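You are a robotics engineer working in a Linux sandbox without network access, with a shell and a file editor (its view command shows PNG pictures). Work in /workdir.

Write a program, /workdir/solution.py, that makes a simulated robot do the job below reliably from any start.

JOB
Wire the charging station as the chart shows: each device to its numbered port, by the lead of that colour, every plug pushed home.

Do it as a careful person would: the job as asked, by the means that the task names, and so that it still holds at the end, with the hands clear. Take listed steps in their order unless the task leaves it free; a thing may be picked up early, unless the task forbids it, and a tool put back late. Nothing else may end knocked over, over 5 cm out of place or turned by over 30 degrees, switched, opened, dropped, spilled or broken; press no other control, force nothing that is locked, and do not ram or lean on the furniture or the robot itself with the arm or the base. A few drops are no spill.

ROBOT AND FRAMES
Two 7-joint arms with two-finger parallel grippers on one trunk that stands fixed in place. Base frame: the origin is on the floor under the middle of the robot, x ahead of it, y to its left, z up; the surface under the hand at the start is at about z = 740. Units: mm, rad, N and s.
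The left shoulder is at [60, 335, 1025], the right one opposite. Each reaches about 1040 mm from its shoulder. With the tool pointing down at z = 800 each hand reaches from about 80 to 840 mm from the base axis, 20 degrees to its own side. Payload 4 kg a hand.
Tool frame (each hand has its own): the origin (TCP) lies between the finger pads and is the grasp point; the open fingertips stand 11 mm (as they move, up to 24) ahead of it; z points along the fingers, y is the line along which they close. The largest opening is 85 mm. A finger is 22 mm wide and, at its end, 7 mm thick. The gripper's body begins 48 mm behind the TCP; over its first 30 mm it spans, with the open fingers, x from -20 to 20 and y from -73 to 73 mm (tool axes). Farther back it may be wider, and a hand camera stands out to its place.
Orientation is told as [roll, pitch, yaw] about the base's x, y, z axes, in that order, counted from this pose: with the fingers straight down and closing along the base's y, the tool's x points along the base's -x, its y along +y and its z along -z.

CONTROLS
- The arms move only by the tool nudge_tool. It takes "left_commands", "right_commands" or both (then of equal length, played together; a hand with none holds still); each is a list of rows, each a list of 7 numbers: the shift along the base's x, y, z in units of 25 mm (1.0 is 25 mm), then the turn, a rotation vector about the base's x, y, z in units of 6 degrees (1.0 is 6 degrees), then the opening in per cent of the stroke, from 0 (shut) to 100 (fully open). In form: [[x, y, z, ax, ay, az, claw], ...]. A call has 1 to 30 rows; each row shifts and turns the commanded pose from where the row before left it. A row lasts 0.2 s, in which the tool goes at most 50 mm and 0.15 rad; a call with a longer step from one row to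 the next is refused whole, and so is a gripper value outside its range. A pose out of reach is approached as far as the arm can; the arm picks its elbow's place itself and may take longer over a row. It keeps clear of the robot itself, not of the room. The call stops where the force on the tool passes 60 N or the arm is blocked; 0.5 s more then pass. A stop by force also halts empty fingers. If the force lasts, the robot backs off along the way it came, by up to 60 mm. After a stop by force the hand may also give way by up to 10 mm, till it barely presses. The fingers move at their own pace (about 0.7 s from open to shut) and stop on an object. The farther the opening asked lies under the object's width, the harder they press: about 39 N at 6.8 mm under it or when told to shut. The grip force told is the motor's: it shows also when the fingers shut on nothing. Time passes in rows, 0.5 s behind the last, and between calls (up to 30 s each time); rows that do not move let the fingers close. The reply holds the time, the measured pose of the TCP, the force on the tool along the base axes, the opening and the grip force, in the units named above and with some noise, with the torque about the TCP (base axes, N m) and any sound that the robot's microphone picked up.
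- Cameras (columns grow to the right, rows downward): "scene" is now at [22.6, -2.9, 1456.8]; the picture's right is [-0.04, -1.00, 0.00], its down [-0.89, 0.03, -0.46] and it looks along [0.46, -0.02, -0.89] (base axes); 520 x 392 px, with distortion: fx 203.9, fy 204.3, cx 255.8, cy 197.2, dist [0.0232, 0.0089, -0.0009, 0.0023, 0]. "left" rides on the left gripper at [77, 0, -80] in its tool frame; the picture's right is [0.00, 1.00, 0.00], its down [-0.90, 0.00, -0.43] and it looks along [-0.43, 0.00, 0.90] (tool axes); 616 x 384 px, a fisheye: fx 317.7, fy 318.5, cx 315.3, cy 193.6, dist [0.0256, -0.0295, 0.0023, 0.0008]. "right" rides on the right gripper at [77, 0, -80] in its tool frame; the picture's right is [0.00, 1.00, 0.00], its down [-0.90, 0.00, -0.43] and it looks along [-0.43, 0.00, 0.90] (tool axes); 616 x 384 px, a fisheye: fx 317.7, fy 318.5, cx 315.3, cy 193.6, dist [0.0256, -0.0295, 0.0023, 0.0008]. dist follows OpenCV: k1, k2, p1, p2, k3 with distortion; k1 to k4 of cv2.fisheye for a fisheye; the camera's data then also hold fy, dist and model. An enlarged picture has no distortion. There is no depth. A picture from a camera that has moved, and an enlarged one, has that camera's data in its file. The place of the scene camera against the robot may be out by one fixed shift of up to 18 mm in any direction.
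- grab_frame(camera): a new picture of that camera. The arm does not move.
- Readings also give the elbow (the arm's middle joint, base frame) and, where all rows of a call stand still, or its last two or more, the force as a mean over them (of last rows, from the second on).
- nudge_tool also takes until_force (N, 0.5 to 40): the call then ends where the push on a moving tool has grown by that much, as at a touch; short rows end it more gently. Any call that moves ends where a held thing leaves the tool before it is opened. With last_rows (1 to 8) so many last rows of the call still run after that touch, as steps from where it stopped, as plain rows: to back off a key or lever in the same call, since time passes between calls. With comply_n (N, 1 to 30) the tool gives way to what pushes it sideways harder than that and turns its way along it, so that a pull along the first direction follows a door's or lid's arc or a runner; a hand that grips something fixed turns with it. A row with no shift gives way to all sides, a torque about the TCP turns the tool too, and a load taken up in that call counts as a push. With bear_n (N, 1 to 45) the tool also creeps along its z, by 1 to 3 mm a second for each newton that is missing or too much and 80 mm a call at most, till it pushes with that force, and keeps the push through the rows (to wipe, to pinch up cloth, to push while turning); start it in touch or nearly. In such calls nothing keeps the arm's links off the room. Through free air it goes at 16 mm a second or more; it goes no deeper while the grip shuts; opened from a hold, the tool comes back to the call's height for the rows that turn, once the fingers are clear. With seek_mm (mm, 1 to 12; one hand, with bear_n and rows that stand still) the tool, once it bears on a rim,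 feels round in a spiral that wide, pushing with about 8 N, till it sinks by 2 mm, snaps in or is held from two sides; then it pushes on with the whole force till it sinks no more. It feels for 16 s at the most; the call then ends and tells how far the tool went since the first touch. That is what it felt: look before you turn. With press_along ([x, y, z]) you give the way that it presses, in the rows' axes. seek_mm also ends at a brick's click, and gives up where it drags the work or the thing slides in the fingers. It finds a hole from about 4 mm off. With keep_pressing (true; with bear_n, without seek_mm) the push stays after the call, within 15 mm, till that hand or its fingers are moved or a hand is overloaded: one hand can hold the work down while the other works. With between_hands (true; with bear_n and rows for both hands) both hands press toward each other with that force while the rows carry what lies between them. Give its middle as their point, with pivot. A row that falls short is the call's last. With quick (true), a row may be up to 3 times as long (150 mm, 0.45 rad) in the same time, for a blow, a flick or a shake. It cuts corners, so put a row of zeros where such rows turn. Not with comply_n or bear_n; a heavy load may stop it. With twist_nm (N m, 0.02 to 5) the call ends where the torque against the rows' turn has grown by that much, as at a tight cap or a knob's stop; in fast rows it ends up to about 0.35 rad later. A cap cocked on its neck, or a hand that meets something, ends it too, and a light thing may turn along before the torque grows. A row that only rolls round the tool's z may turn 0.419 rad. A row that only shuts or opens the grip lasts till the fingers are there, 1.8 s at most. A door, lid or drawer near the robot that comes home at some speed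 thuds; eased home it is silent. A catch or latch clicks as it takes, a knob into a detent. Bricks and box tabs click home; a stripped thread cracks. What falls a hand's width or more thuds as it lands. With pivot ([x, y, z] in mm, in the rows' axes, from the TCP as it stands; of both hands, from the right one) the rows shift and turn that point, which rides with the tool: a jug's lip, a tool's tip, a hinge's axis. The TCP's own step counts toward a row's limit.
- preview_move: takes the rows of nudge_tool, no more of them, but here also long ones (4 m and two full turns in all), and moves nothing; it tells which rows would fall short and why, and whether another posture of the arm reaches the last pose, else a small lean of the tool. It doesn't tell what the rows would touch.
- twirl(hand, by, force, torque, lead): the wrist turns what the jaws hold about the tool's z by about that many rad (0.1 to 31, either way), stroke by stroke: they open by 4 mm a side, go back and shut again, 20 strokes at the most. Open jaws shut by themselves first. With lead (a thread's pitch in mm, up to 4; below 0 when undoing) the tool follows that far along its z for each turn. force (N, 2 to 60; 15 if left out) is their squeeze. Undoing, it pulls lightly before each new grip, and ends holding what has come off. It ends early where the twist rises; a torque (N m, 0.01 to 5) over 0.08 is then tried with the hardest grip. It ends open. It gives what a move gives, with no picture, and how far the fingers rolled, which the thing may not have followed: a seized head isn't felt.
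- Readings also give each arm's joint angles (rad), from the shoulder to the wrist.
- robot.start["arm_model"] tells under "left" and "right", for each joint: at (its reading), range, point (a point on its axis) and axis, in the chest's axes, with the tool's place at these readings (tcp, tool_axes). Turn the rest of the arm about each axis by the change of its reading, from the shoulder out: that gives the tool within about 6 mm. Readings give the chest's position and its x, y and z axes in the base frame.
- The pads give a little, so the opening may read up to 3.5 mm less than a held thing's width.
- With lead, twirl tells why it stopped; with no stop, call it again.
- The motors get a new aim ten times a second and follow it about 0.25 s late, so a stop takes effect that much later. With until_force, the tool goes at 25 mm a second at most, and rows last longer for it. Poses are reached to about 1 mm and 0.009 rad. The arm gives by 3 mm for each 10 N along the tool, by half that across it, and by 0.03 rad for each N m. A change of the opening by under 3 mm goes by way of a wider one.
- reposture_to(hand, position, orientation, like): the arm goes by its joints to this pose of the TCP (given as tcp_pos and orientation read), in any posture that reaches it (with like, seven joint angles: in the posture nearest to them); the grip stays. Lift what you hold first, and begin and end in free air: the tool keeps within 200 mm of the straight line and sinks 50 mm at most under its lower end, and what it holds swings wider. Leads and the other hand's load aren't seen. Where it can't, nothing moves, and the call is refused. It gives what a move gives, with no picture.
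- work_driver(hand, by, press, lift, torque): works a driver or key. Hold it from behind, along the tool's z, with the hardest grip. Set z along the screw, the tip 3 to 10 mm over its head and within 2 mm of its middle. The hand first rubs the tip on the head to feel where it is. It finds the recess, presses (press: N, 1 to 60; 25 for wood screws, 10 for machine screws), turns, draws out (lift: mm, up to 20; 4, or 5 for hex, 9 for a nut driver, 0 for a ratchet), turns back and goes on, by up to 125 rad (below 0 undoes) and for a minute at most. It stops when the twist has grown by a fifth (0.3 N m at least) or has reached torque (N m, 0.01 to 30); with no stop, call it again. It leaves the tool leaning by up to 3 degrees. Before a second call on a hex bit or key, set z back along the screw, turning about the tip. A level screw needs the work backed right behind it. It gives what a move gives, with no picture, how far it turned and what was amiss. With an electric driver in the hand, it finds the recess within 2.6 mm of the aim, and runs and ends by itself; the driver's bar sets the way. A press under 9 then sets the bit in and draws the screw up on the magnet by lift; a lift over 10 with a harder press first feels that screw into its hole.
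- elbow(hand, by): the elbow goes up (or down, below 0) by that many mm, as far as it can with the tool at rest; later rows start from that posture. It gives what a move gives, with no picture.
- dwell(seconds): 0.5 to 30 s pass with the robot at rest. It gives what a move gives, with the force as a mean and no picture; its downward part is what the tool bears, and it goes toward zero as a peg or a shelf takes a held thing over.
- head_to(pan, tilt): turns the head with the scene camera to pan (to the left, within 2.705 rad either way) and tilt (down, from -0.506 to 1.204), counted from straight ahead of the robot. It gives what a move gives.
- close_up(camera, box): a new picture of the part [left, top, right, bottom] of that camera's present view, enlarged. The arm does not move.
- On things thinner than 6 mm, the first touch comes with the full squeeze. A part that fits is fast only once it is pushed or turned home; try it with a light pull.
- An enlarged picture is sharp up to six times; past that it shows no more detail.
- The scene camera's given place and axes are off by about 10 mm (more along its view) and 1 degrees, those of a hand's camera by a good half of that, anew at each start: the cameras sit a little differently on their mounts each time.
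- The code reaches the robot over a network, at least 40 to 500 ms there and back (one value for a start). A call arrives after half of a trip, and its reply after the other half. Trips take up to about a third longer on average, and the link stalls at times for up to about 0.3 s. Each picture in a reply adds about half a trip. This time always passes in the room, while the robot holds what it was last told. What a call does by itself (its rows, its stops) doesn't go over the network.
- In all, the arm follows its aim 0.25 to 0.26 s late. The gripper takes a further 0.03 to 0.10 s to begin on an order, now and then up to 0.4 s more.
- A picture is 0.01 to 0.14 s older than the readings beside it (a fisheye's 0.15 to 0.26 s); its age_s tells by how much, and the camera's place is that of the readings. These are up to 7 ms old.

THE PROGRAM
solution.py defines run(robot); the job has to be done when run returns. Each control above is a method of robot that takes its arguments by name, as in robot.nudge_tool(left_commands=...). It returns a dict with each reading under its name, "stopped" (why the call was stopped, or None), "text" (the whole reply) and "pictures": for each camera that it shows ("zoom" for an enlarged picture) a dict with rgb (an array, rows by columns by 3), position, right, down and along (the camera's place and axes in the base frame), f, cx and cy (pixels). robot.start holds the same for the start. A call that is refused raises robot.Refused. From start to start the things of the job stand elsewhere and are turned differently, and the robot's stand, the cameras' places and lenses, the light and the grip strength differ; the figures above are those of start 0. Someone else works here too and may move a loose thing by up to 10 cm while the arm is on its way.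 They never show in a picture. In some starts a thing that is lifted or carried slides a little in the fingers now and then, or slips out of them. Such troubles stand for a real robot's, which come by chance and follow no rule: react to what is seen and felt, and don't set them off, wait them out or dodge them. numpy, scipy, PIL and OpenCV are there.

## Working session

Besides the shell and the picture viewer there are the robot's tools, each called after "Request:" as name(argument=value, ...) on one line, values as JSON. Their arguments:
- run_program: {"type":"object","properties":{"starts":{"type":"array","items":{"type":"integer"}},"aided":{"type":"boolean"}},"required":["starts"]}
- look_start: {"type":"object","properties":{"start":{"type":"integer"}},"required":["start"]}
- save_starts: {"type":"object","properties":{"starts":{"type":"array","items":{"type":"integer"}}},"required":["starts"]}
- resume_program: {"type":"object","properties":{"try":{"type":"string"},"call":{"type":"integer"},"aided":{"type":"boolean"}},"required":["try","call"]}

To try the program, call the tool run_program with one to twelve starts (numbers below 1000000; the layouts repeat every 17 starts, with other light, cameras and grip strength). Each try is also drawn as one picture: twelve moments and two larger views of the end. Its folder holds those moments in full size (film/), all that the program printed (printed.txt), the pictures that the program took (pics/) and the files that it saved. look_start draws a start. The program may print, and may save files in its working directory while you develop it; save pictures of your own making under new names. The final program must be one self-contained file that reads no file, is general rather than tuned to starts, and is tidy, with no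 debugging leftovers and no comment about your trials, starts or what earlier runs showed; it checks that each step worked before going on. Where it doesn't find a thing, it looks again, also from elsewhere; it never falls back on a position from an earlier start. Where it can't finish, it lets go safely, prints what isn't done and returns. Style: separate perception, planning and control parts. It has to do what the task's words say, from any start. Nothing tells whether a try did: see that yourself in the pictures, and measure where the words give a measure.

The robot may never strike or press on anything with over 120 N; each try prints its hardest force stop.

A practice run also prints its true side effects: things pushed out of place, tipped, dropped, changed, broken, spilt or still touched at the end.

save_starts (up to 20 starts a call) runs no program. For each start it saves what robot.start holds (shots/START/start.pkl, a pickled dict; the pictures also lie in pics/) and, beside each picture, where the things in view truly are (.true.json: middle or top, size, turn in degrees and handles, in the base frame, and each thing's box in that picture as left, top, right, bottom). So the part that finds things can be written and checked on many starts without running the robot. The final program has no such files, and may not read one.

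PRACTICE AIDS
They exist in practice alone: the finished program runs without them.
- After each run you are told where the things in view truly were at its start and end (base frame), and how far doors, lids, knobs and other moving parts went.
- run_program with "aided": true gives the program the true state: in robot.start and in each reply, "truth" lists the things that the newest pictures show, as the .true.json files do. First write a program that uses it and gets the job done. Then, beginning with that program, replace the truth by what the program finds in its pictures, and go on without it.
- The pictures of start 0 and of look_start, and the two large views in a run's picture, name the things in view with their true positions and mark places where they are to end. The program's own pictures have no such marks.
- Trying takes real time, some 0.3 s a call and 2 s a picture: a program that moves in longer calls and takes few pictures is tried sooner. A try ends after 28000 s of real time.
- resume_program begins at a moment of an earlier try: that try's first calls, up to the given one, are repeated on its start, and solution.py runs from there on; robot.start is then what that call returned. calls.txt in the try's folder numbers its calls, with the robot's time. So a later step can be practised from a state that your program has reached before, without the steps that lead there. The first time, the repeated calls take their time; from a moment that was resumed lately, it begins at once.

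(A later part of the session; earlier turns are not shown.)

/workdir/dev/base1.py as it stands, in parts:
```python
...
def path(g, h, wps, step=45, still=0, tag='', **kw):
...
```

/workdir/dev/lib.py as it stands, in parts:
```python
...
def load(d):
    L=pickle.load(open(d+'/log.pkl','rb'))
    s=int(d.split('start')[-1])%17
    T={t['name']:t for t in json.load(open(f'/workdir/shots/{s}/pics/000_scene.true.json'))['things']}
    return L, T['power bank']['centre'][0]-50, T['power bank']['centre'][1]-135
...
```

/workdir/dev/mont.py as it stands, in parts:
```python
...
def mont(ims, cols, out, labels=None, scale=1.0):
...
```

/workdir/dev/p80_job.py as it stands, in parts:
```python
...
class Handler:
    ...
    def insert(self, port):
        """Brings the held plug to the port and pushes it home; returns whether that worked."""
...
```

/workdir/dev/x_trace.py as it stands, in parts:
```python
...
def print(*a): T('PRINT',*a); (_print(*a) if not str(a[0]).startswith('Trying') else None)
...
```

```bash
cd /workdir; cat dev/p80_job.py
```

```text
# ----------------------------------------------------------------------------
# Control: finding the station
# ----------------------------------------------------------------------------

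HEAD_POSES = ((0.0, 1.0), (0.25, 0.9), (-0.25, 0.9), (0.0, 1.15), (0.0, 0.75))
# Viewpoints of a left hand: distance, elevation, and the tool's yaw, pitch and roll.
CHARGER_VIEWPOINTS = ((200, 0.62, 0.0, -0.55, 0.0), (185, 0.75, -0.25, -0.35, 0.0), (185, 0.75, 0.55, -0.35, 0.0),
                      (185, 0.75, 0.0, -0.35, -0.3), (165, 0.85, 0.0, -0.05, 0.0))
DEVICE_VIEWPOINTS = ((175, 0.9, 0.0, -0.1, 0.0), (200, 0.55, 0.0, -0.6, 0.0), (190, 0.7, 0.3, -0.4, 0.0))


def face_corners(middle, yaw, width, height):
    return [middle + left * width / 2 * across(yaw) + up * height / 2 * UP for left in (-1, 1) for up in (-1, 1)]


def sight_charger(rig):
    """Finds the charger's ports with the scene camera; returns the close-up and their pixels in it."""
    for pan, tilt in HEAD_POSES:
        rig.turn_head(pan, tilt)
        area = rig.scene_close_up(place(patch((-230, 230), (-400, 400), 500), np.array([600, 0, TABLE_Z]), 0.0))
        for middle, yaw in charger_candidates(area)[:3]:
            view = rig.scene_close_up(place(patch((-90, 90), (-150, 150), 500), middle, yaw))
            pixels = find_charger_ports(view, middle, yaw, 45)
            if pixels is not None:
                return view, pixels
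    raise Trouble("the charger was not found")


def look_from(arm, target, station_yaw, viewpoint, width):
    """A close-up of the upright face round a target, or None if the arm cannot get to the viewpoint."""
    distance, elevation, yaw, pitch, roll = viewpoint
    yaw = station_yaw + arm.side * yaw
    lens = target - distance * (np.cos(elevation) * heading(yaw) - np.sin(elevation) * UP)
    goal = pose(lens - tool_axes(arm.side * roll, pitch, yaw) @ CAMERA_IN_TOOL, yaw, pitch, arm.side * roll)
    if not arm.reaches(goal) or arm.move(goal, settle=2):
        return None
    return arm.look(face_corners(target, station_yaw, width, 90))


def calibrate_hand(arm, middle, yaw):
    """Corrects the hand camera's mount from several views of the charger; returns its ports' middle and yaw."""
    sightings = []
    for viewpoint in CHARGER_VIEWPOINTS:
        view = look_from(arm, middle, yaw, viewpoint, 190 if sightings else 230)
        pixels = view and find_charger_ports(view, middle, yaw, 22 if sightings else 45)
        if pixels is not None:
            sightings.append((view, pixels))
            middle, yaw = row_pose(view, pixels)
    if len(sightings) >= 3:
        middle, yaw, mount, miss = fit_charger(sightings, middle, yaw)
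        if miss < 1.5:
            arm.mount = mount
            return middle, yaw
    raise Trouble(f"the {arm.name} hand did not get a clear sight of the charger")


def find_device_ports(arm, middle, yaw):
    """The ports on the arm's side of the charger as (offset from `middle`, the device's colour)."""
    target = middle + arm.side * (CHARGER_SIZE[1] / 2 + STATION_HALF_WIDTH) / 2 * across(yaw)
    width = STATION_HALF_WIDTH - CHARGER_SIZE[1] / 2
    groups = []
    for viewpoint in DEVICE_VIEWPOINTS:
        view = look_from(arm, target, yaw, viewpoint, width + 20)
        for point, contrast in find_slots(view, target, yaw, (22, width), 6) if view else []:
            if contrast > 0.4:
                group = next((g for g in groups if abs((g[0][1] - point) @ across(yaw)) < 5), None)
                groups.append([(view, point)]) if group is None else group.append((view, point))
    ports = []
    for group in groups:
        if len(group) > 1:
            views, points = zip(*group)
            point, miss = triangulate(views, points)
            if miss < 1.5 and abs(point[2] - middle[2]) < 4:
                point = np.mean([view.hit(view.project(p), middle, UP) for view, p in group], axis=0)
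                ports.append((point - middle, face_colour(views[-1], point, yaw)))
    return ports


def find_wires(rig, middle, yaw):
    """Reads the chart, turning the head if need be."""
    home = rig.head
    try:
        for pan, tilt in (home, *HEAD_POSES[1:]):
            rig.turn_head(pan, tilt)
            for width in (720, 520):
                view = rig.scene_close_up(face_corners(chart_grid(middle, yaw).middle, yaw, width, 300))
                wires = read_chart(view, middle, yaw)
                if wires:
                    return wires
        raise Trouble("the chart could not be read")
    finally:
        rig.turn_head(*home)


def find_station(rig):
    """Measures all ports, reads the chart and registers the scene camera against the hands."""
    view, pixels = sight_charger(rig)
    middle, yaw = row_pose(view, pixels)
    middles, devices = {}, []
    for arm in rig.arms.values():
        arm.claw = 100.0
        middle, yaw = calibrate_hand(arm, middle, yaw)
        middles[arm.name] = middle
        devices += find_device_ports(arm, middle, yaw)
        arm.park()
    if len(devices) != len(COLOURS):
        raise Trouble(f"{len(devices)} device ports were found")
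    devices.sort(key=lambda device: -device[0] @ across(yaw))
    leftward = devices[0][0] - devices[-1][0]
    station = Station(middles, float(np.arctan2(-leftward[0], leftward[1])), [])
    rig.scene_mount = fit_mount(view, pixels, port_row(station.middle, station.yaw, CHARGER_PITCH))

    wires = find_wires(rig, station.middle, station.yaw)
    numbered = port_row(np.zeros(3), station.yaw, CHARGER_PITCH)
    for wire, device in zip(wires, match_devices(wires, [shade for _, shade in devices])):
        station.ports += [Port(f"the charger's port {wire.number}", wire.colour, numbered[wire.number - 1]),
                          Port(f"device {device + 1} from the left", wire.colour, devices[device][0])]
    return station


def take_survey(rig, station):
    near, far = WORK_DEPTH
    halves = [sorted((-side * 30, side * (WORK_HALF_WIDTH + 10))) for side in SIDE.values()]
    return Survey(station, [rig.scene_close_up(station.on_table(patch((near, far + 45), half, 900))) for half in halves])


# ----------------------------------------------------------------------------
# Control: handling the plugs
# ----------------------------------------------------------------------------

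HOVER_Z = TABLE_Z + 120.0
CARRY_Z = TABLE_Z + 80.0
GRIP_Z = TABLE_Z + FINGER_REACH + 1.3
STAND_OFF = 12.0
TIP_AHEAD = BODY_LENGTH / 2 + NOSE_LENGTH
TUG = 5.0


def at_height(point, z):
    return np.array([point[0], point[1], z])


class Handler:
    """Carries out moves with one arm."""

    def __init__(self, arm, station):
        self.arm, self.rig, self.station = arm, arm.rig, station
        self.grey = np.full(3, 120.0)
        self.below = GRIP_Z - TABLE_Z - BODY_HEIGHT / 2

    # The poses of a move

    def hover_pose(self, point, yaw):
        return pose(at_height(point + 47 * heading(yaw), HOVER_Z), yaw)

    def port_pose(self, port, depth, rise=0.0):
        """The hand with a held plug's tip `depth` inside the port."""
        ahead = (depth - TIP_AHEAD - GRIP_BEHIND) * heading(self.station.yaw)
        return pose(self.station.point(port, self.arm.name) + ahead + (self.below + rise) * UP, self.station.yaw)

    def laying_poses(self, grip, spot, turn):
        """Down on to a spot; a plug that is held by its cable is then drawn straight."""
        middle, yaw = spot
        drag = 0.0 if grip.on_body else min(grip.reach, 50.0)
        reach = min(grip.reach, self.station.local(middle)[0] - SPOT_DEPTH[0] + 40)
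        end, yaw_ = middle - reach * heading(yaw), self.arm.wrist_yaw(yaw + turn)
        return [pose(at_height(end + drag * heading(yaw), CARRY_Z), yaw_),
                pose(at_height(end + 0.6 * drag * heading(yaw), GRIP_Z + 16), yaw_),
                pose(at_height(end, GRIP_Z + 8), yaw_)]

    def can_do(self, move, spot, turn):
        yaw = self.arm.wrist_yaw(move.grip.yaw + turn)
        tighter = yaw - self.arm.side * 0.1
        way = [self.hover_pose(move.grip.point, yaw), pose(at_height(move.grip.point, GRIP_Z - 5), tighter),
               pose(at_height(move.grip.point, CARRY_Z), yaw)]
        if move.port:
            return self.arm.reaches(*way, self.port_pose(move.port, -45, 30), self.port_pose(move.port, 24))
        return self.arm.reaches(*way, *self.laying_poses(move.grip, spot, turn))

    # Taking hold

    def look_down(self, point, yaw, size):
        """A fine map of the surroundings of a point, from right above it."""
        self.arm.go(self.hover_pose(point, yaw), settle=2)
        view = self.arm.look(place(patch((-size / 2, size / 2), (-size / 2, size / 2), size), point, yaw))
        self.grey = table_grey(view.rgb)
        return TableMap(plan_grid(point, yaw, (size, size), 2.5), [view], 0.45)

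    def check_grip(self, grip, turn, fixtures):
        """Looks at the lead from above and returns the grip as it has to be now."""
        colour = grip.end.colour
        level = TABLE_Z + (BODY_HEIGHT - 1 if grip.on_body else CABLE_WIDTH / 2)
        table = self.look_down(at_height(grip.point, level), self.arm.wrist_yaw(grip.yaw + turn), 100)
        own = table.points_of(colour)[::4]
        others = np.vstack([fixtures, *(table.points_of(other)[::4] for other in COLOURS if other != colour)])
        if grip.on_body:
            plugs = [plug for plug in table.plugs(colour) if np.linalg.norm(plug.centre - grip.end.point) < 18]
            plug = min(plugs, key=lambda plug: np.linalg.norm(plug.centre - grip.end.point), default=None)
            if plug is None or np.cos(plug.yaw - grip.yaw) < 0.85:
                raise Trouble(f"the {colour} plug is not where it was seen")
            grip = body_grip(self.station, End(colour, plug, grip.end.line), own, others)
        else:
            near = own[np.linalg.norm((own - grip.point)[:, :2], axis=1) < 10]
            if len(near) < 20:
                raise Trouble(f"the {colour} cable is not where it was seen")
            point = near.mean(axis=0)
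            fits = fingers_fit(point, grip.yaw, grip.opening, CABLE_WIDTH + 4, own, others)
            grip = Grip(grip.end, point, grip.yaw, grip.opening, grip.reach) if fits else None
        if grip is None:
            raise Trouble(f"there is no room for the fingers at the {colour} lead")
        return grip

    def feel_down(self, goal):
        """Goes down towards a pose, and on till something is touched; returns whether it was."""
        near = shifted(goal, 9 * UP)
        return bool(self.arm.aim[2] > near[2] and self.arm.move(near, step=5, until_force=3)
                    or self.arm.move(shifted(goal, -9 * UP), step=1.5, until_force=3))

    def take(self, grip, turn):
        """Closes the fingers on the lead, their tips just off the table.  Returns
        whether the plug is held squarely enough for a port."""
        arm = self.arm
        yaw = arm.aim[5] + wrap(grip.yaw + turn - arm.aim[5])
        arm.claw = grip.opening / STROKE * 100
        arm.go(pose(at_height(grip.point, CARRY_Z), yaw), pose(at_height(grip.point, GRIP_Z + 38), yaw), step=25)
        touched = self.feel_down(pose(at_height(grip.point, GRIP_Z), yaw))
        surface = arm.measured[2] - FINGER_REACH
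        if surface > TABLE_Z + 10:
            raise Trouble("the fingers met something above the table")
        arm.go(pose(at_height(grip.point, arm.measured[2] + (1.3 if grip.on_body else 0.7)), yaw))
        arm.set_opening(0)
        self.below = arm.measured[2] - surface - BODY_HEIGHT / 2
        low, high = (BODY_HEIGHT - 2, BODY_WIDTH + 2.2) if grip.on_body else (1.0, CABLE_WIDTH + 2)
        if not low < arm.width < high:
            arm.set_opening(max(grip.opening, arm.width + 5))
            raise Trouble(f"the fingers did not close on the {grip.end.colour} lead alone")
        return touched and surface < TABLE_Z + 2.5 and arm.width > BODY_WIDTH - 1.5

    # Laying down

    def carry(self, *waypoints):
        """Moves with a lead in the hand, and stops if it tugs."""
        self.arm.go(*waypoints, step=20, until_force=TUG)

    def lay(self, grip, spot, turn):
        arm = self.arm
        start = arm.aim
        if not grip.on_body:
            start = shifted(start, 8 * UP - 35 * heading(grip.yaw) * (self.station.local(grip.point)[0] > -240))
            self.carry(start)
        if abs(self.station.local(start[:3])[0]) < 50:
            start = shifted(start, 8 * UP - 20 * heading(self.station.yaw))
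        self.carry(start, pose(at_height(start, CARRY_Z), start[5]), *self.laying_poses(grip, spot, turn))
        self.put_down()

    def put_down(self):
        arm = self.arm
        self.feel_down(pose(at_height(arm.aim, GRIP_Z), arm.aim[5]))
        arm.set_opening(arm.width + 8)

    def withdraw(self):
        """Lifts the hand clear, laying down first what it may still hold, and parks it."""
        arm = self.arm
        if arm.claw == 0 and arm.width > 1.0:
            depth = self.station.local(arm.aim[:3])[0]
            if depth > -85:
                arm.move(shifted(arm.aim, -(85 + depth) * heading(self.station.yaw)), step=5, until_force=2 * TUG)
            self.put_down()
        self.rise()
        arm.park()

    def rise(self):
        """Lifts the open hand straight up; if it is caught on something, it opens wider."""
        arm = self.arm
        if arm.aim[2] < CARRY_Z and arm.move(pose(at_height(arm.aim, CARRY_Z), arm.aim[5]), step=5, until_force=3):
            arm.set_opening(arm.width + 6)
        if arm.aim[2] < HOVER_Z - 5:
            arm.move(pose(at_height(arm.aim, HOVER_Z), arm.aim[5]))

    # Plugging in

    def see_hold(self, colour):
        hand = self.arm.measured
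        ahead, left, up = hand_axes(hand).T
        view = self.arm.look([hand[:3] + x * ahead + y * left - self.below * up for x in (-28, 55) for y in (-16, 16)])
        return view, measure_hold(view, hand, colour, self.below, self.grey)

    def line_up(self, port):
        """Sees the plug and the port in one picture.  Returns the pose that
        puts the tip in the port's mouth, or None if the plug sits badly."""
        arm, yaw = self.arm, self.station.yaw
        view, hold = self.see_hold(port.colour)
        if hold is None or abs(hold.pitch) > 0.16 or abs(hold.ahead - GRIP_BEHIND) > 4:
            return None
        mouth = self.station.point(port, arm.name)
        mouth[2] = TABLE_Z + PORT_RISE
        for point, contrast in find_slots(view, mouth, yaw, (15, 20), 1):
            seen = view.hit(view.project(point), mouth, UP)
            if contrast > 0.3:
                mouth = seen
        tilt = hold.pitch if abs(hold.pitch) > 0.05 else 0.0
        tip = np.array([hold.ahead + TIP_AHEAD * np.cos(tilt), hold.left, -hold.below - TIP_AHEAD * np.sin(tilt)])
        return pose(mouth - hand_axes(pose(mouth, yaw, -tilt)) @ tip, yaw, -tilt)

    def push(self, force):
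        """Pushes along the ports' axis till the force has grown by so much."""
        self.arm.move(shifted(self.arm.aim, (14 + 0.7 * force) * heading(self.station.yaw)), step=1.0, until_force=force)

    def push_home(self, mouth):
        """Pushes till the plug snaps in or stands firm at its full depth; returns whether it did."""
        for force in (14.0, 20.0):
            self.push(force)
            if self.rig.heard("snap"):
                return True
        return self.depth(mouth) > NOSE_LENGTH - 1.0

    def depth(self, mouth):
        return float((self.arm.measured[:3] - mouth[:3]) @ heading(self.station.yaw))

    def insert(self, port):
        """Brings the held plug to the port and pushes it home; returns whether that worked."""
        arm, forward = self.arm, heading(self.station.yaw)
        start = arm.aim
        if self.station.local(start[:3])[0] > -50:
            start = shifted(start, 8 * UP - 20 * forward)
        centring = 0.25 * ((arm.camera().origin - arm.measured[:3]) @ across(start[5])) * across(self.station.yaw)
        self.carry(start, pose(at_height(start, CARRY_Z), start[5]), self.port_pose(port, -45, 30),
                   self.port_pose(port, -STAND_OFF - 12))
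        arm.go(shifted(self.port_pose(port, -STAND_OFF), centring), step=6, settle=2)
        for rise in (0.0, 1.7, -1.7):
            mouth = self.line_up(port)
            if mouth is None:
                return False
            mouth = shifted(mouth, rise * UP)
            arm.go(shifted(mouth, -5 * forward), step=4, settle=1)
            error = (arm.aim - arm.measured)[:3]
            arm.go(shifted(arm.aim, 2 * forward + error - (error @ forward) * forward), step=2)
            self.rig.sounds.clear()
            self.push(6.0)
            if self.rig.heard("snap") or self.depth(mouth) > 2.5:
                return self.push_home(mouth)
            arm.go(shifted(mouth, -STAND_OFF * forward + centring - rise * UP), step=4, settle=2)
        return False

    def let_go(self):
        self.arm.move(shifted(self.arm.aim, -0.5 * heading(self.station.yaw)))
        self.arm.set_opening(BODY_WIDTH + 9)

    # Whole moves

    def carry_out(self, move, spot, turn, planner):
        """Returns whether the move did what it was meant to."""
        self.arm.claw = move.grip.opening / STROKE * 100
        grip = self.check_grip(move.grip, turn, planner.survey.fixtures)
        square = self.take(grip, turn)
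        if move.port and square and self.insert(move.port):
            self.let_go()
            move.port.home = True
            return True
        if move.port:
            wanted = self.arm.aim[:3] - 80 * heading(self.station.yaw)
            spot = next((spot for spot in planner.free_spots(move.grip.end, wanted)
                         if self.arm.reaches(*self.laying_poses(grip, spot, turn))), None)
            if spot is None:
                raise Trouble("there is no room to lay the plug down")
        self.lay(grip, spot, turn)
        return move.port is None

    def inspect(self, port):
        """The plug in a port as seen from above, or None."""
        yaw = self.station.yaw
        seat = self.station.point(port, self.arm.name) - BODY_LENGTH / 2 * heading(yaw)
        table = self.look_down(seat + (BODY_HEIGHT / 2 - 1) * UP, yaw, 80)
        fitting = [plug for plug in table.plugs(port.colour)
                   if np.linalg.norm((plug.centre - seat)[:2]) < 10 and np.cos(plug.yaw - yaw) > 0.95]
        return fitting[0] if fitting else None

    def make_sure(self, port):
        """Looks at a plug in its port, and pushes it again unless it is home."""
        arm, yaw = self.arm, self.station.yaw
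        arm.claw = 25.0
        plug = self.inspect(port)
        if plug is None:
            port.home = False
            raise Trouble(f"no {port.colour} plug shows in {port.name}")
        gap = (self.station.point(port, arm.name) - plug.centre) @ heading(yaw) - BODY_LENGTH / 2
        if port.home and gap < 2.0:
            return
        port.home = False
        grip = pose(at_height(plug.centre - GRIP_BEHIND * heading(yaw), GRIP_Z + PORT_RISE - BODY_HEIGHT / 2), yaw)
        arm.go(shifted(grip, 40 * UP))
        arm.go(grip, step=4, until_force=3)
        arm.set_opening(0)
        self.rig.sounds.clear()
        if abs(arm.width - BODY_WIDTH) < 2.5:
            port.home = self.push_home(shifted(grip, (gap - NOSE_LENGTH - 1.0) * heading(yaw)))
        self.let_go()


# ----------------------------------------------------------------------------
# The job
# ----------------------------------------------------------------------------

MOST_STEPS = 45


class Job:
    def __init__(self, rig, station):
        self.rig, self.station = rig, station
        self.planner = Planner(station)
        self.handlers = [Handler(arm, station) for arm in rig.arms.values()]

    def nearest_first(self, *points):
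        return sorted(self.handlers, key=lambda handler: max(
            np.linalg.norm(point[:2] - SHOULDER[handler.arm.name]) for point in points))

    def choose(self, survey):
        """The planner's best move that a hand can reach, as (handler, move, spot, turn of the hand)."""
        for move in self.planner.moves(survey):
            for spot in [None] if move.port else move.spots:
                goal = self.station.point(move.port) if move.port else spot[0]
                for turn in (0.0,) if move.port else (0.0, np.pi):
                    for handler in self.nearest_first(move.grip.point, goal):
                        if handler.can_do(move, spot, turn):
                            return handler, move, spot, turn
        return None

    def attempt(self, handler, action, *arguments):
        """Runs an action, and clears the hand away whatever comes of it."""
        try:
            return action(*arguments)
        except Trouble as trouble:
            print(f"Trying again: {trouble}.")
            return False
        finally:
            handler.withdraw()

    def check_ports(self, ports):
        for handler in self.handlers:
            own = [port for port in ports if self.nearest_first(self.station.point(port))[0] is handler]
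            own.sort(key=lambda port: -handler.arm.side * port.offset @ across(self.station.yaw))
            if own:
                self.attempt(handler, self.check_each, handler, own)

    @staticmethod
    def check_each(handler, ports):
        for port in ports:
            handler.make_sure(port)
            handler.rise()

    def work(self):
        checked = False
        for _ in range(MOST_STEPS):
            survey = take_survey(self.rig, self.station)
            unsure = [port for port in self.station.ports if port.occupied and not port.home]
            if all(port.home for port in self.station.ports):
                if checked:
                    return
                self.check_ports(self.station.ports)
                checked = True
            elif unsure and not any(survey.ends.values()):
                self.check_ports(unsure)
            else:
                choice = self.choose(survey)
                if choice is None:
                    return
                handler, move, spot, turn = choice
                self.planner.note(move, self.attempt(handler, handler.carry_out, move, spot, turn, self.planner))
                checked = False


def run(robot):
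    rig = Rig(robot)
    station = None
    try:
        for attempts_left in (2, 1, 0):
            for arm in rig.arms.values():
                arm.park()
            try:
                station = find_station(rig)
                break
            except Trouble:
                if not attempts_left:
                    raise
        Job(rig, station).work()
    except Trouble as trouble:
        print(f"Stopped: {trouble}.")
    if station is None:
        print("Not done: nothing is wired.")
        return
    undone = [f"the {port.colour} plug is not home in {port.name}" for port in station.ports if not port.home]
    print(f"Not done: {'; '.join(undone)}." if undone else "All eight plugs are home.")
```

```bash
cd /workdir; cat runs/013_start2/log.txt | cut -c1-220 | head -80; cat dev/lib.py dev/mont.py
```

```text
   3.1    #1 l [317.8, 540.2, 988.6] [-0.003, 0.003, 0.597] F [0.4, -0.7, 0.3] w 85.1  
   6.1    reposture left None
   9.5    #3 r [317.6, -540.7, 987.7] [0.0, 0.002, -0.604] F [0.3, -0.3, -0.3] w 85.2  
  12.5    reposture right None
  20.9    #11 l [613.0, 46.3, 855.4] [0.002, -0.553, 0.005] F [0.0, -0.1, -0.1] w 85.1  
  23.8    #14 l [633.9, 56.2, 844.9] [0.0, -0.351, -0.246] F [-0.9, -0.6, 0.1] w 85.1  
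  27.5    #17 l [638.8, 31.4, 846.0] [0.005, -0.352, 0.55] F [0.7, 0.8, -0.8] w 85.1  
  30.9    #20 l [652.5, 34.2, 850.9] [-0.301, -0.353, 0.004] F [-0.4, -0.1, -0.6] w 85.1  
  33.6    #23 l [661.1, 56.0, 816.5] [0.001, -0.054, 0.002] F [0.0, -0.2, 0.5] w 85.1  
  37.9    #25 l [319.8, 540.4, 990.2] [-0.002, -0.004, 0.602] F [-0.1, -0.7, 0.0] w 85.1  
  38.8    #26 r [319.2, -540.9, 990.0] [0.0, 0.002, -0.599] F [0.2, 0.3, 0.7] w 85.2  
  44.7    #30 l [613.2, 47.3, 858.7] [0.0, -0.553, 0.005] F [0.1, 0.1, 0.1] w 85.1  
  47.7    #33 l [634.3, 56.2, 846.7] [0.0, -0.351, -0.248] F [0.0, -0.3, 0.9] w 85.1  
  51.1    #36 l [638.6, 30.6, 846.2] [0.0, -0.353, 0.558] F [0.0, 0.0, 0.1] w 85.1  
  54.4    #39 l [653.3, 33.1, 850.4] [-0.297, -0.354, 0.002] F [0.9, -0.6, -0.1] w 85.1  
  57.0    #42 l [661.7, 57.5, 818.1] [0.002, -0.054, 0.0] F [0.4, 0.4, 0.5] w 85.1  
  61.5    #44 l [320.7, 539.7, 994.8] [0.0, -0.002, 0.602] F [-0.3, 0.1, -0.2] w 85.1  
  62.4    #45 r [319.6, -540.7, 989.8] [0.0, 0.002, -0.599] F [0.7, -0.8, -0.8] w 85.2  
  68.3    #49 l [613.0, 46.3, 858.2] [0.002, -0.552, 0.002] F [0.1, 0.0, 0.3] w 85.1  
  71.4    #52 l [635.3, 56.6, 846.5] [-0.002, -0.356, -0.248] F [-0.6, 0.3, -0.2] w 85.1  
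  75.0    #55 l [639.1, 29.5, 846.6] [0.004, -0.354, 0.553] F [-0.1, -0.2, 0.7] w 85.1  
  78.5    #58 l [654.7, 32.2, 851.4] [-0.302, -0.353, 0.012] F [0.1, 0.1, 1.0] w 85.1  
  81.1    #61 l [663.1, 54.8, 817.4] [0.002, -0.052, 0.01] F [0.3, -0.1, 0.0] w 85.1  
  81.1 PRINT Stopped: the left hand did not get a clear sight of the charger.
  81.1 PRINT Not done: nothing is wired.
import glob,pickle,json,sys,os
sys.path.insert(0,'/workdir/dev')
from mont import mont
for _f in sorted(glob.glob('/workdir/dev/p[0-9]*_*.py')):
    exec(compile(open(_f).read(),_f,'exec'))
np.set_printoptions(precision=2, suppress=True, linewidth=170)
def load(d):
    L=pickle.load(open(d+'/log.pkl','rb'))
    s=int(d.split('start')[-1])%17
    T={t['name']:t for t in json.load(open(f'/workdir/shots/{s}/pics/000_scene.true.json'))['things']}
    return L, T['power bank']['centre'][0]-50, T['power bank']['centre'][1]-135
def bgr(a,gain=1): return np.clip(a[...,::-1]*gain,0,255).astype(np.uint8)
RUNS=sorted(glob.glob('/workdir/runs/009_*'))
def draw(tm, plugs=(), pts=()):
    im=bgr(tm.colours*110).copy(); g=tm.grid
    for p in plugs:
        q=place(np.array([[-12,-6],[12,-6],[19,0],[12,6],[-12,6.]]),p.centre,p.yaw); r,c=g.cell(q)
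        cv2.polylines(im,[np.int32(np.c_[c,r]*16)],True,(255,255,255),1,cv2.LINE_AA,4)
        cv2.putText(im,f'{p.score:.2f}',(int(c[2])+6,int(r[2])),0,0.35,(255,255,0),1)
    for P,col in pts:
        r,c=g.cell(np.atleast_2d(P))
        for a,b in zip(r,c): cv2.circle(im,(int(round(b)),int(round(a))),1 if len(r)>3 else 4,col,-1)
    return im
import cv2, numpy as np, sys
def mont(ims, cols, out, labels=None, scale=1.0):
    h=max(i.shape[0] for i in ims); w=max(i.shape[1] for i in ims)
    rows=[]
    for r in range(0,len(ims),cols):
        hh=max(i.shape[0] for i in ims[r:r+cols])
        row=np.zeros((hh,w*cols,3),np.uint8)
        for k,i in enumerate(ims[r:r+cols]):
            row[:i.shape[0],k*w:k*w+i.shape[1]]=i
            if labels: cv2.putText(row,str(labels[r+k]),(k*w+4,18),0,0.6,(0,255,255),1)
        rows.append(row)
    m=np.vstack(rows)
    if scale!=1: m=cv2.resize(m,None,fx=scale,fy=scale,interpolation=cv2.INTER_AREA if scale<1 else cv2.INTER_CUBIC)
    cv2.imwrite(out,m)
if __name__=='__main__':
    d=sys.argv[1]; cols=int(sys.argv[2]); sc=float(sys.argv[3]); names=sys.argv[4:]
    import glob
    fs=[glob.glob(f'{d}/pics/{n}*.png')[0] for n in names]
    mont([cv2.imread(f) for f in fs],cols,'/workdir/tmp/a.png',names,sc)
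```

```bash
cd /workdir; grep -v '^ *[0-9.]*    ' runs/013_start0/log.txt | cut -c1-260
```

```text
  28.3 fit_charger 5 (array([489.37, -60.79, 768.01]), np.float64(-0.0003452588933137679), array([ 0.01, -0.01,  0.  ,  0.53,  1.23,  9.18]), 0.1497651440388184)
  54.4 fit_charger 5 (array([490.28, -58.73, 767.97]), np.float64(0.004723239171212693), array([ 0.01, -0.  , -0.01, -2.22,  1.24,  7.04]), 0.16458312700577085)
  65.2 find_station {'left': array([489.37, -60.79, 768.01]), 'right': array([490.28, -58.73, 767.97])} 0.0008 r[-0.01 18.    0.  ] r[ -0.3  234.92   0.  ] b[-0.04 54.    0.  ] b[ -0.36 134.92   0.  ] y[  0.04 -54.     0.  ] y[  -0.46 -135.21    0.  ] g[  0.01
  65.2 take_survey #61 ........ r[-141   37]33 r[-109  -15]32 y[-56  77]-11 y[-43 132]-11 g[ -93 -119]-19 g[-71 -66]-21 b[ -61 -201]-21 b[ -82 -253]-21
  65.2 choose left yellow [-47 133] reach 3.5 open 24.0 -> (array([-82, 270], dtype=int32), 0.5) for red turn 0.0
  72.5 check_grip [-1.23 -0.29  0.  ] -0.01 open 24.0
 102.9 take_survey #77 ........ r[-141   37]33 r[-109  -15]32 y[-80 272]29 y[-56  78]-16 g[-71 -66]-21 g[ -93 -119]-19 b[ -61 -201]-21 b[ -82 -253]-21
 102.9 choose left yellow [-59  79] reach 3.5 open 24.0 -> (array([-210,  151], dtype=int32), -0.03) for red turn 0.0
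 109.7 check_grip [-0.96 -0.85  0.  ] -0.02 open 24.0
 141.4 take_survey #93 ........ r[-141   37]33 r[-109  -15]32 y[-197  143]-24 y[-135  248]-3 g[ -93 -119]-19 g[-71 -66]-21 b[ -61 -201]-21 b[ -82 -253]-21
 141.4 choose right red [-112  -17] reach 3.5 open 24.0 -> the charger's port 2 for None turn 0.0
 148.0 check_grip [-0.37  0.48  0.  ] 0.00 open 24.0
 165.5 measure_hold [ 4.33  1.06 20.9   0.07]
 165.5 line_up [464.96 -41.64 788.52   0.    -0.07   0.  ] vs plan [-2.81 -0.89 -0.35] slots [0.76]
 171.1 depth 2.64
 184.4 take_survey #115 ...R.... r[-107   99]38 y[-197  142]-26 y[-136  248]-4 g[-71 -66]-21 g[ -93 -119]-19 b[ -61 -201]-21 b[ -82 -253]-21
 184.4 choose left red [-110   97] reach 3.5 open 24.0 -> device 1 from the left for None turn 0.0
 190.5 check_grip [-0.1  -1.35  0.  ] -0.00 open 24.0
 211.8 measure_hold [ 4.88 -0.77 21.1  -0.  ]
 211.8 line_up [465.31 175.13 789.1    0.    -0.     0.  ] vs plan [-1.26  1.02 -0.01] slots [0.65]
 217.4 depth 3.19
 229.4 take_survey #137 R..R.... y[-197  143]-26 y[-136  247]-4 g[ -93 -119]-19 g[-71 -66]-21 b[ -61 -201]-21 b[ -82 -253]-21
 229.4 choose right blue [ -85 -251] reach 3.5 open 24.0 -> the charger's port 1 for None turn 0.0
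 235.0 check_grip [-0.25  0.75  0.  ] 0.00 open 24.0
 263.0 measure_hold [ 3.47  1.4  21.    0.02]
 263.0 line_up [467.75  -5.83 789.     0.    -0.     0.  ] vs plan [ 0.01 -1.08  0.03] slots [0.83]
 268.5 depth 2.15
 270.4 measure_hold [ 2.87  1.03 21.    0.04]
 270.4 line_up [467.93  -5.61 789.     0.    -0.     0.  ] vs plan [ 0.19 -0.86  0.03] slots [0.81]
 275.7 depth 1.97
 277.6 measure_hold [ 3.09  0.89 21.    0.03]
 277.6 line_up [467.71  -5.6  789.     0.    -0.     0.  ] vs plan [-0.03 -0.85  0.03] slots [0.82]
 282.8 depth 1.89
 304.2 take_survey #171 R..R.... y[-197  143]-26 y[-137  247]-4 g[-71 -66]-21 g[ -92 -118]-27 b[-108 -138]-33 b[-128   14]42
 304.2 choose right blue [-111 -136] reach 3.5 open 18.0 -> the charger's port 1 for None turn 0.0
 309.8 check_grip [0.31 1.   0.  ] 0.00 open 18.0
 338.2 take_survey #188 R..R.... y[-197  143]-26 y[-137  247]-4 g[-71 -66]-21 g[ -92 -118]-27 b[-200 -144]-45 b[-170  -18]23
 338.2 choose right green [-74 -64] reach 3.5 open 24.0 -> the charger's port 3 for None turn 0.0
 344.1 check_grip [0.04 1.18 0.  ] 0.01 open 24.0
 361.1 measure_hold [ 2.89  0.33 22.    0.02]
 361.1 line_up [468.17 -77.03 790.     0.    -0.     0.  ] vs plan [ 0.38 -0.27  0.03] slots [0.75]
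 366.4 depth 2.23
 368.2 measure_hold [ 2.81  0.41 22.    0.02]
 368.2 line_up [468.12 -77.02 790.     0.    -0.     0.  ] vs plan [ 0.32 -0.27  0.03] slots [0.74]
 373.7 depth 0.88
 375.6 measure_hold [ 2.8   0.37 22.    0.03]
 375.6 line_up [467.89 -76.82 790.     0.    -0.     0.  ] vs plan [ 0.09 -0.07  0.03] slots [0.72]
 380.7 depth 1.01
 401.3 take_survey #222 R..R.... y[-197  143]-26 y[-137  247]-4 g[ -99 -107]-24 g[-119   20]5 b[-201 -143]-40 b[-188  -28]24
 401.3 choose right green [-122   20] reach 3.5 open 24.0 -> the charger's port 3 for None turn 0.0
 407.8 check_grip [-0.34  0.72  0.  ] 0.02 open 24.0
 425.8 measure_hold [ 4.16  1.01 21.    0.01]
 425.8 line_up [466.86 -77.69 789.     0.    -0.     0.  ] vs plan [-0.94 -0.94  0.03] slots [0.71]
 431.5 depth 2.84
 443.9 take_survey #244 R..RG... y[-197  143]-26 y[-138  247]-5 g[ -72 -125]-20 b[-201 -143]-39 b[-188  -29]25
 443.9 choose right green [ -75 -124] reach 3.5 open 24.0 -> device 4 from the left for None turn 0.0
 449.1 check_grip [-0.81  0.97  0.  ] 0.00 open 24.0
 468.9 measure_hold [ 3.66  0.08 20.6   0.01]
 468.9 line_up [ 467.28 -293.92  788.6     0.     -0.      0.  ] vs plan [-0.56 -0.38  0.03] slots [0.64]
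 474.1 depth 2.62
 485.4 take_survey #266 R..RG..G y[-197  143]-26 y[-138  247]-6 b[-199 -145]-41 b[-166 -113]-9
 485.4 choose left blue [-201 -107] reach 35.0 open 14.0 -> (array([-225, -175], dtype=int32), -0.5) for yellow turn 0.0
 492.2 check_grip [-0.46 -0.96  0.  ] 0.00 open 14.0
 524.6 take_survey #284 R..RG..G y[-197  143]-26 y[-138  247]-6 b[-190 -145]-41 b[-225 -175]-27
 524.6 choose right yellow [-141  247] reach 3.5 open 24.0 -> the charger's port 4 for None turn 0.0
 531.4 check_grip [0.72 1.82 0.  ] -0.03 open 24.0
 559.1 measure_hold [ 4.    0.1  20.8   0.01]
 559.1 line_up [ 467.13 -112.86  788.8     0.     -0.      0.  ] vs plan [-0.69 -0.11  0.03] slots [0.67]
 564.4 depth 2.07
 566.4 measure_hold [ 3.91  0.55 20.8   0.02]
 566.4 line_up [ 467.18 -113.08  788.8     0.     -0.      0.  ] vs plan [-0.64 -0.33  0.03] slots [0.7]
 571.4 depth 0.72
 573.3 measure_hold [ 3.58  0.62 20.8   0.02]
 573.3 line_up [ 467.42 -113.25  788.8     0.     -0.      0.  ] vs plan [-0.4  -0.5   0.03] slots [0.7]
 578.5 depth 0.58
 599.6 take_survey #318 R..RG..G y[-267  -68]-86 y[-126  -18]-37 b[-191 -146]-35 b[-224 -176]-27
 599.6 choose right yellow [-129  -16] reach 3.5 open 24.0 -> the charger's port 4 for None turn 0.0
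 604.7 check_grip [0.05 2.22 0.  ] -0.00 open 24.0
 623.0 measure_hold [ 5.03  0.2  20.9   0.01]
 623.0 line_up [ 466.   -112.99  788.9     0.     -0.      0.  ] vs plan [-1.82 -0.24  0.03] slots [0.74]
 628.5 depth 2.4
 630.4 measure_hold [ 4.99  0.56 20.9   0.02]
 630.4 line_up [ 465.67 -113.11  788.9     0.     -0.      0.  ] vs plan [-2.15 -0.36  0.03] slots [0.7]
 636.0 depth 1.83
 637.8 measure_hold [ 5.22  0.41 20.9   0.05]
 637.8 line_up [ 464.9  -113.05  788.6     0.     -0.05    0.  ] vs plan [-2.92 -0.3  -0.28] slots [0.76]
 643.1 depth 1.2
 666.0 take_survey #352 R..RG..G y[-253  -83]-99 y[-138 -102]-50 b[-193 -147]-34 b[-224 -177]-27
 666.0 choose right yellow [-140  -99] reach 3.5 open 24.0 -> device 3 from the left for None turn 0.0
 670.6 check_grip [0.84 1.8  0.  ] -0.00 open 24.0
 689.6 measure_hold [ 3.78  0.36 21.3  -0.01]
 689.6 line_up [ 467.23 -193.95  789.3     0.     -0.      0.  ] vs plan [-0.09  0.02  0.03] slots [0.7]
 695.1 depth 3.67
 708.0 take_survey #374 R..RG.YG y[-251  -89]-124 b[-193 -147]-34 b[-224 -177]-27
 708.0 choose right yellow [-249  -86] reach 3.5 open 24.0 -> the charger's port 4 for None turn 0.0
 713.4 check_grip [ 2.   -0.27  0.  ] -0.00 open 24.0
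 737.0 measure_hold [ 3.44  0.4  20.9  -0.03]
 737.0 line_up [ 467.64 -113.03  788.9     0.     -0.      0.  ] vs plan [-0.19 -0.27  0.03] slots [0.69]
 742.6 depth 1.96
 744.5 measure_hold [ 3.32  0.4  20.9  -0.02]
 744.5 line_up [ 467.47 -112.99  788.9     0.     -0.      0.  ] vs plan [-0.36 -0.24  0.03] slots [0.69]
 749.8 depth 0.93
 751.7 measure_hold [ 3.78  0.24 20.9  -0.03]
 751.7 line_up [ 467.48 -112.91  788.9     0.     -0.      0.  ] vs plan [-0.34 -0.16  0.03] slots [0.74]
 757.0 depth 1.52
 782.0 take_survey #409 R..RG.YG y[-61 -71]-7 b[-193 -147]-33 b[-224 -178]-27
 782.0 choose right yellow [-64 -71] reach 3.5 open 24.0 -> the charger's port 4 for None turn 0.0
 786.8 check_grip [-0.91  1.53  0.  ] -0.00 open 24.0
 802.7 measure_hold [ 4.54  0.5  21.2   0.13]
 802.7 line_up [ 463.82 -113.18  788.42    0.     -0.13    0.  ] vs plan [-4.01 -0.43 -0.75] slots [0.66]
 808.3 depth 3.58
 820.5 take_survey #431 R..RGYYG b[-193 -147]-33 b[-224 -178]-28
 820.5 choose left blue [-227 -176] reach 3.5 open 24.0 -> the charger's port 1 for None turn 0.0
 827.3 check_grip [-1.6  -0.43  0.  ] -0.02 open 24.0
 854.0 measure_hold [ 4.94 -0.88 21.3  -0.  ]
 854.0 line_up [465.93  -5.78 789.3    0.    -0.     0.  ] vs plan [-0.9   1.03 -0.01] slots [0.79]
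 859.6 depth 2.27
 861.5 measure_hold [ 4.72 -1.16 21.3  -0.  ]
 861.5 line_up [465.87  -5.76 789.3    0.    -0.     0.  ] vs plan [-0.96  1.05 -0.01] slots [0.83]
 866.5 depth 1.23
 868.3 measure_hold [ 4.55 -1.34 21.3   0.04]
 868.3 line_up [466.01  -5.27 789.3    0.    -0.     0.  ] vs plan [-0.82  1.54 -0.01] slots [0.83]
 872.9 depth 0.99
 894.1 take_survey #466 R..RGYYG b[-127   21]23 b[-190 -119]-92
 894.1 choose right blue [-131   19] reach 3.5 open 24.0 -> the charger's port 1 for None turn 0.0
 899.4 check_grip [-0.47  0.89  0.  ] 0.00 open 24.0
 917.6 measure_hold [ 3.59  1.01 21.7   0.04]
 917.6 line_up [467.14  -5.55 789.7    0.    -0.     0.  ] vs plan [-0.6  -0.8   0.03] slots [0.76]
 923.1 depth 2.56
 935.1 take_survey #488 R.BRGYYG b[-190 -119]-92
 935.1 choose right blue [-188  -80] reach 39.0 open 14.0 -> (array([-218,  -39], dtype=int32), -0.5) for None turn 0.0
 939.9 check_grip [ 3.55 -0.49  0.  ] 0.00 open 14.0
 973.5 take_survey #506 R.BRGYYG b[-211  -81]-81
 973.5 choose left blue [-212  -78] reach 3.5 open 24.0 -> device 2 from the left for None turn 0.0
 980.0 check_grip [-0.25  0.55  0.  ] -0.03 open 24.0
1005.5 measure_hold [ 3.72 -1.25 20.8   0.01]
1005.5 line_up [466.72  75.34 788.8    0.    -0.     0.  ] vs plan [ 0.2   1.23 -0.01] slots [0.72]
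1010.9 depth 2.68
1023.7 take_survey #528 RBBRGYYG 
1028.0 inspect device 1 from the left [-11.    -0.47] 0.97
1030.3 inspect device 2 from the left [-11.28   0.43] 0.94
1037.4 inspect device 4 from the left [-11.19   0.19] 1.0
1039.7 inspect device 3 from the left [-10.66   0.41] 1.0
1042.0 inspect the charger's port 4 [-11.4   -0.03] 0.96
1043.7 inspect the charger's port 3 [-12.08  -0.27] 1.0
1045.6 inspect the charger's port 2 [-11.02   0.2 ] 0.96
1047.3 inspect the charger's port 1 [-13.2   -0.21] 0.94
1052.3 take_survey #548 RBBRGYYG 
1052.3 PRINT All eight plugs are home.
```

```bash
cd /workdir; awk '$1>=160 && $1<=185 || $1>=258 && $1<=292 || $1>=360 && $1<=382' runs/013_start0/log.txt | cut -c1-200
```

```text
 163.8    #102 r [444.1, -41.7, 789.0] [-0.002, -0.002, 0.005] F [0.8, 1.1, 0.5] w 12.7 5.0 
 165.5    #103 r [455.8, -42.0, 788.5] [-0.002, 0.0, 0.005] F [0.4, -0.3, 1.1] w 12.7  
 165.5 measure_hold [ 4.33  1.06 20.9   0.07]
 165.5 line_up [464.96 -41.64 788.52   0.    -0.07   0.  ] vs plan [-2.81 -0.89 -0.35] slots [0.76]
 167.1    #105 r [460.0, -42.0, 788.3] [-0.003, -0.077, 0.007] F [0.1, -0.2, 0.2] w 12.7  
 168.3    #106 r [462.4, -42.0, 788.8] [-0.003, -0.075, 0.005] F [0.1, 0.0, 0.8] w 12.7  
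 171.1    #107 r [467.6, -41.6, 788.0] [-0.004, -0.077, 0.007] F [-0.8, 0.0, -1.5] w 12.7 6.0 stopped in row 11 (right hand): FORCE
 171.1 depth 2.64
 174.8    #108 r [473.0, -41.5, 788.3] [-0.007, -0.07, 0.011] F [-1.0, -0.4, -0.9] w 12.7 14.0 stopped in row 15 (right hand): FORCE heard: snap
 175.7    #109 r [472.8, -41.6, 788.1] [0.002, -0.077, 0.009] F [0.5, -1.3, 0.2] w 12.7  
 177.1    #110 r [472.8, -41.6, 788.1] [0.002, -0.077, 0.009] F [-0.7, 0.2, 0.0] w 21.0  
 179.2    #111 r [472.8, -42.4, 820.6] [0.005, -0.004, 0.007] F [-0.3, 0.7, -0.1] w 21.0 3 
 180.1    #112 r [472.9, -42.6, 860.5] [0.005, -0.005, 0.007] F [-0.7, -1.3, -0.3] w 21.0  
 184.4    #113 r [319.7, -538.9, 990.2] [0.009, -0.007, -0.604] F [0.7, -0.4, 0.3] w 21.0  
 184.4 take_survey #115 ...R.... r[-107   99]38 y[-197  142]-26 y[-136  248]-4 g[-71 -66]-21 g[ -93 -119]-19 b[ -61 -201]-21 b[ -82 -253]-21
 184.4 choose left red [-110   97] reach 3.5 open 24.0 -> device 1 from the left for None turn 0.0
 261.3    #146 r [443.4, -5.8, 787.8] [-0.002, 0.0, 0.002] F [0.8, -1.1, -0.9] w 12.3 5.0 
 263.0    #147 r [454.2, -6.8, 788.1] [-0.002, 0.0, 0.002] F [0.0, 0.6, 0.9] w 12.3  
 263.0 measure_hold [ 3.47  1.4  21.    0.02]
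 263.0 line_up [467.75  -5.83 789.     0.    -0.     0.  ] vs plan [ 0.01 -1.08  0.03] slots [0.83]
 264.6    #149 r [461.6, -7.4, 788.5] [-0.002, 0.0, 0.002] F [-0.7, 0.1, -1.1] w 12.3  
 265.7    #150 r [464.0, -6.0, 788.9] [-0.002, 0.0, 0.002] F [-0.1, -0.1, -1.0] w 12.3  
 268.5    #151 r [469.9, -5.1, 789.4] [-0.002, 0.004, 0.003] F [-0.8, -0.1, -0.5] w 12.3 6.0 stopped in row 10 (right hand): FORCE
 268.5 depth 2.15
 270.4    #152 r [455.8, -7.1, 789.1] [-0.002, -0.005, 0.003] F [-0.4, -0.4, -0.2] w 12.3  
 270.4 measure_hold [ 2.87  1.03 21.    0.04]
 270.4 line_up [467.93  -5.61 789.     0.    -0.     0.  ] vs plan [ 0.19 -0.86  0.03] slots [0.81]
 272.0    #154 r [463.1, -5.9, 791.2] [-0.002, -0.005, 0.003] F [-0.3, 0.0, 0.2] w 12.3  
 273.1    #155 r [464.8, -5.9, 789.9] [-0.002, -0.005, 0.003] F [0.4, -0.4, 0.9] w 12.3  
 275.7    #156 r [469.9, -5.8, 789.2] [-0.004, 0.002, 0.005] F [0.2, -0.3, -0.6] w 12.3 6.0 stopped in row 10 (right hand): FORCE
 275.7 depth 1.97
 277.6    #157 r [456.1, -6.0, 789.5] [0.005, -0.007, -0.002] F [-0.5, 0.4, -0.5] w 12.3  
 277.6 measure_hold [ 3.09  0.89 21.    0.03]
 277.6 line_up [467.71  -5.6  789.     0.    -0.     0.  ] vs plan [-0.03 -0.85  0.03] slots [0.82]
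 279.2    #159 r [462.3, -5.9, 788.0] [0.005, -0.007, -0.002] F [-1.4, -0.7, -0.5] w 12.3  
 280.3    #160 r [464.3, -6.2, 787.3] [0.005, -0.007, -0.002] F [0.7, -0.3, -0.1] w 12.3  
 282.8    #161 r [469.6, -5.2, 787.9] [0.005, -0.009, -0.002] F [0.2, -1.1, 1.3] w 12.3 6.0 stopped in row 9 (right hand): FORCE
 282.8 depth 1.89
 284.7    #162 r [455.8, -6.5, 788.9] [0.003, 0.002, -0.002] F [-0.2, 0.8, -0.5] w 12.3  
 361.1    #198 r [455.5, -77.2, 790.5] [-0.002, 0.0, 0.0] F [-0.3, 0.2, -0.5] w 12.5  
 361.1 measure_hold [ 2.89  0.33 22.    0.02]
 361.1 line_up [468.17 -77.03 790.     0.    -0.     0.  ] vs plan [ 0.38 -0.27  0.03] slots [0.75]
 362.7    #200 r [463.3, -77.1, 790.3] [-0.002, 0.0, 0.0] F [0.0, -0.2, -0.1] w 12.5  
 363.8    #201 r [465.1, -77.2, 790.5] [-0.002, 0.0, 0.0] F [0.7, 0.3, -0.9] w 12.5  
 366.4    #202 r [470.4, -76.7, 790.0] [-0.003, 0.005, 0.003] F [0.9, 0.4, 0.1] w 12.5 6.0 stopped in row 9 (right hand): FORCE
 366.4 depth 2.23
 368.2    #203 r [455.8, -77.7, 790.9] [-0.004, -0.003, -0.007] F [0.3, -0.6, -0.7] w 12.5  
 368.2 measure_hold [ 2.81  0.41 22.    0.02]
 368.2 line_up [468.12 -77.02 790.     0.    -0.     0.  ] vs plan [ 0.32 -0.27  0.03] slots [0.74]
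 369.8    #205 r [462.5, -77.7, 791.8] [-0.004, -0.003, -0.005] F [0.5, -0.5, 0.1] w 12.5  
 371.1    #206 r [465.2, -76.4, 792.4] [-0.004, -0.003, -0.007] F [0.1, -0.3, -0.6] w 12.5  
 373.7    #207 r [469.0, -76.7, 792.2] [-0.005, 0.004, -0.002] F [-0.6, -0.2, 0.1] w 12.5 6.0 stopped in row 10 (right hand): FORCE
 373.7 depth 0.88
 375.6    #208 r [456.3, -77.4, 789.7] [0.003, -0.005, -0.005] F [0.2, 0.1, 0.8] w 12.5  
 375.6 measure_hold [ 2.8   0.37 22.    0.03]
 375.6 line_up [467.89 -76.82 790.     0.    -0.     0.  ] vs plan [ 0.09 -0.07  0.03] slots [0.72]
 377.2    #210 r [462.6, -77.3, 788.1] [0.003, -0.005, -0.003] F [0.4, 0.1, -0.4] w 12.5  
 378.3    #211 r [464.9, -76.4, 788.6] [0.003, -0.005, -0.005] F [0.3, -0.1, 0.6] w 12.5  
 380.7    #212 r [468.9, -76.2, 788.2] [0.004, 0.0, -0.002] F [-1.1, 0.4, 0.7] w 12.5 6.0 stopped in row 8 (right hand): FORCE
 380.7 depth 1.01
```

```bash
cd /workdir; cat > dev/v_log.py <<'E'
# v_log.py rundir t0 t1 [cam] [scale] [cols]: montage of the logged close-ups
import sys; sys.path.insert(0,'/workdir/dev')
import pickle, numpy as np, cv2
from mont import mont
d,t0,t1=sys.argv[1],float(sys.argv[2]),float(sys.argv[3])
cam=sys.argv[4] if len(sys.argv)>4 else 'hand'; sc=float(sys.argv[5]) if len(sys.argv)>5 else 0.6; cols=int(sys.argv[6]) if len(sys.argv)>6 else 4
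L=pickle.load(open(d+'/log.pkl','rb'))
P=[e for e in L if e['kind']=='pic' and t0<=e['t']<=t1 and (cam=='all' or (e['cam']=='scene')==(cam=='scene'))]
mont([np.ascontiguousarray(e['pic']['rgb'][...,::-1]) for e in P],cols,'/workdir/tmp/a.png',[f"{e['t']:.0f} {e['cam']} #{e['n']}" for e in P],sc)
print(len(P),[e['pic']['rgb'].shape for e in P][:6])
E
python3 dev/v_log.py runs/013_start2 15 36 hand 0.7 3
```

```text
5 [(616, 616, 3), (616, 616, 3), (616, 616, 3), (616, 616, 3), (616, 616, 3)]
```

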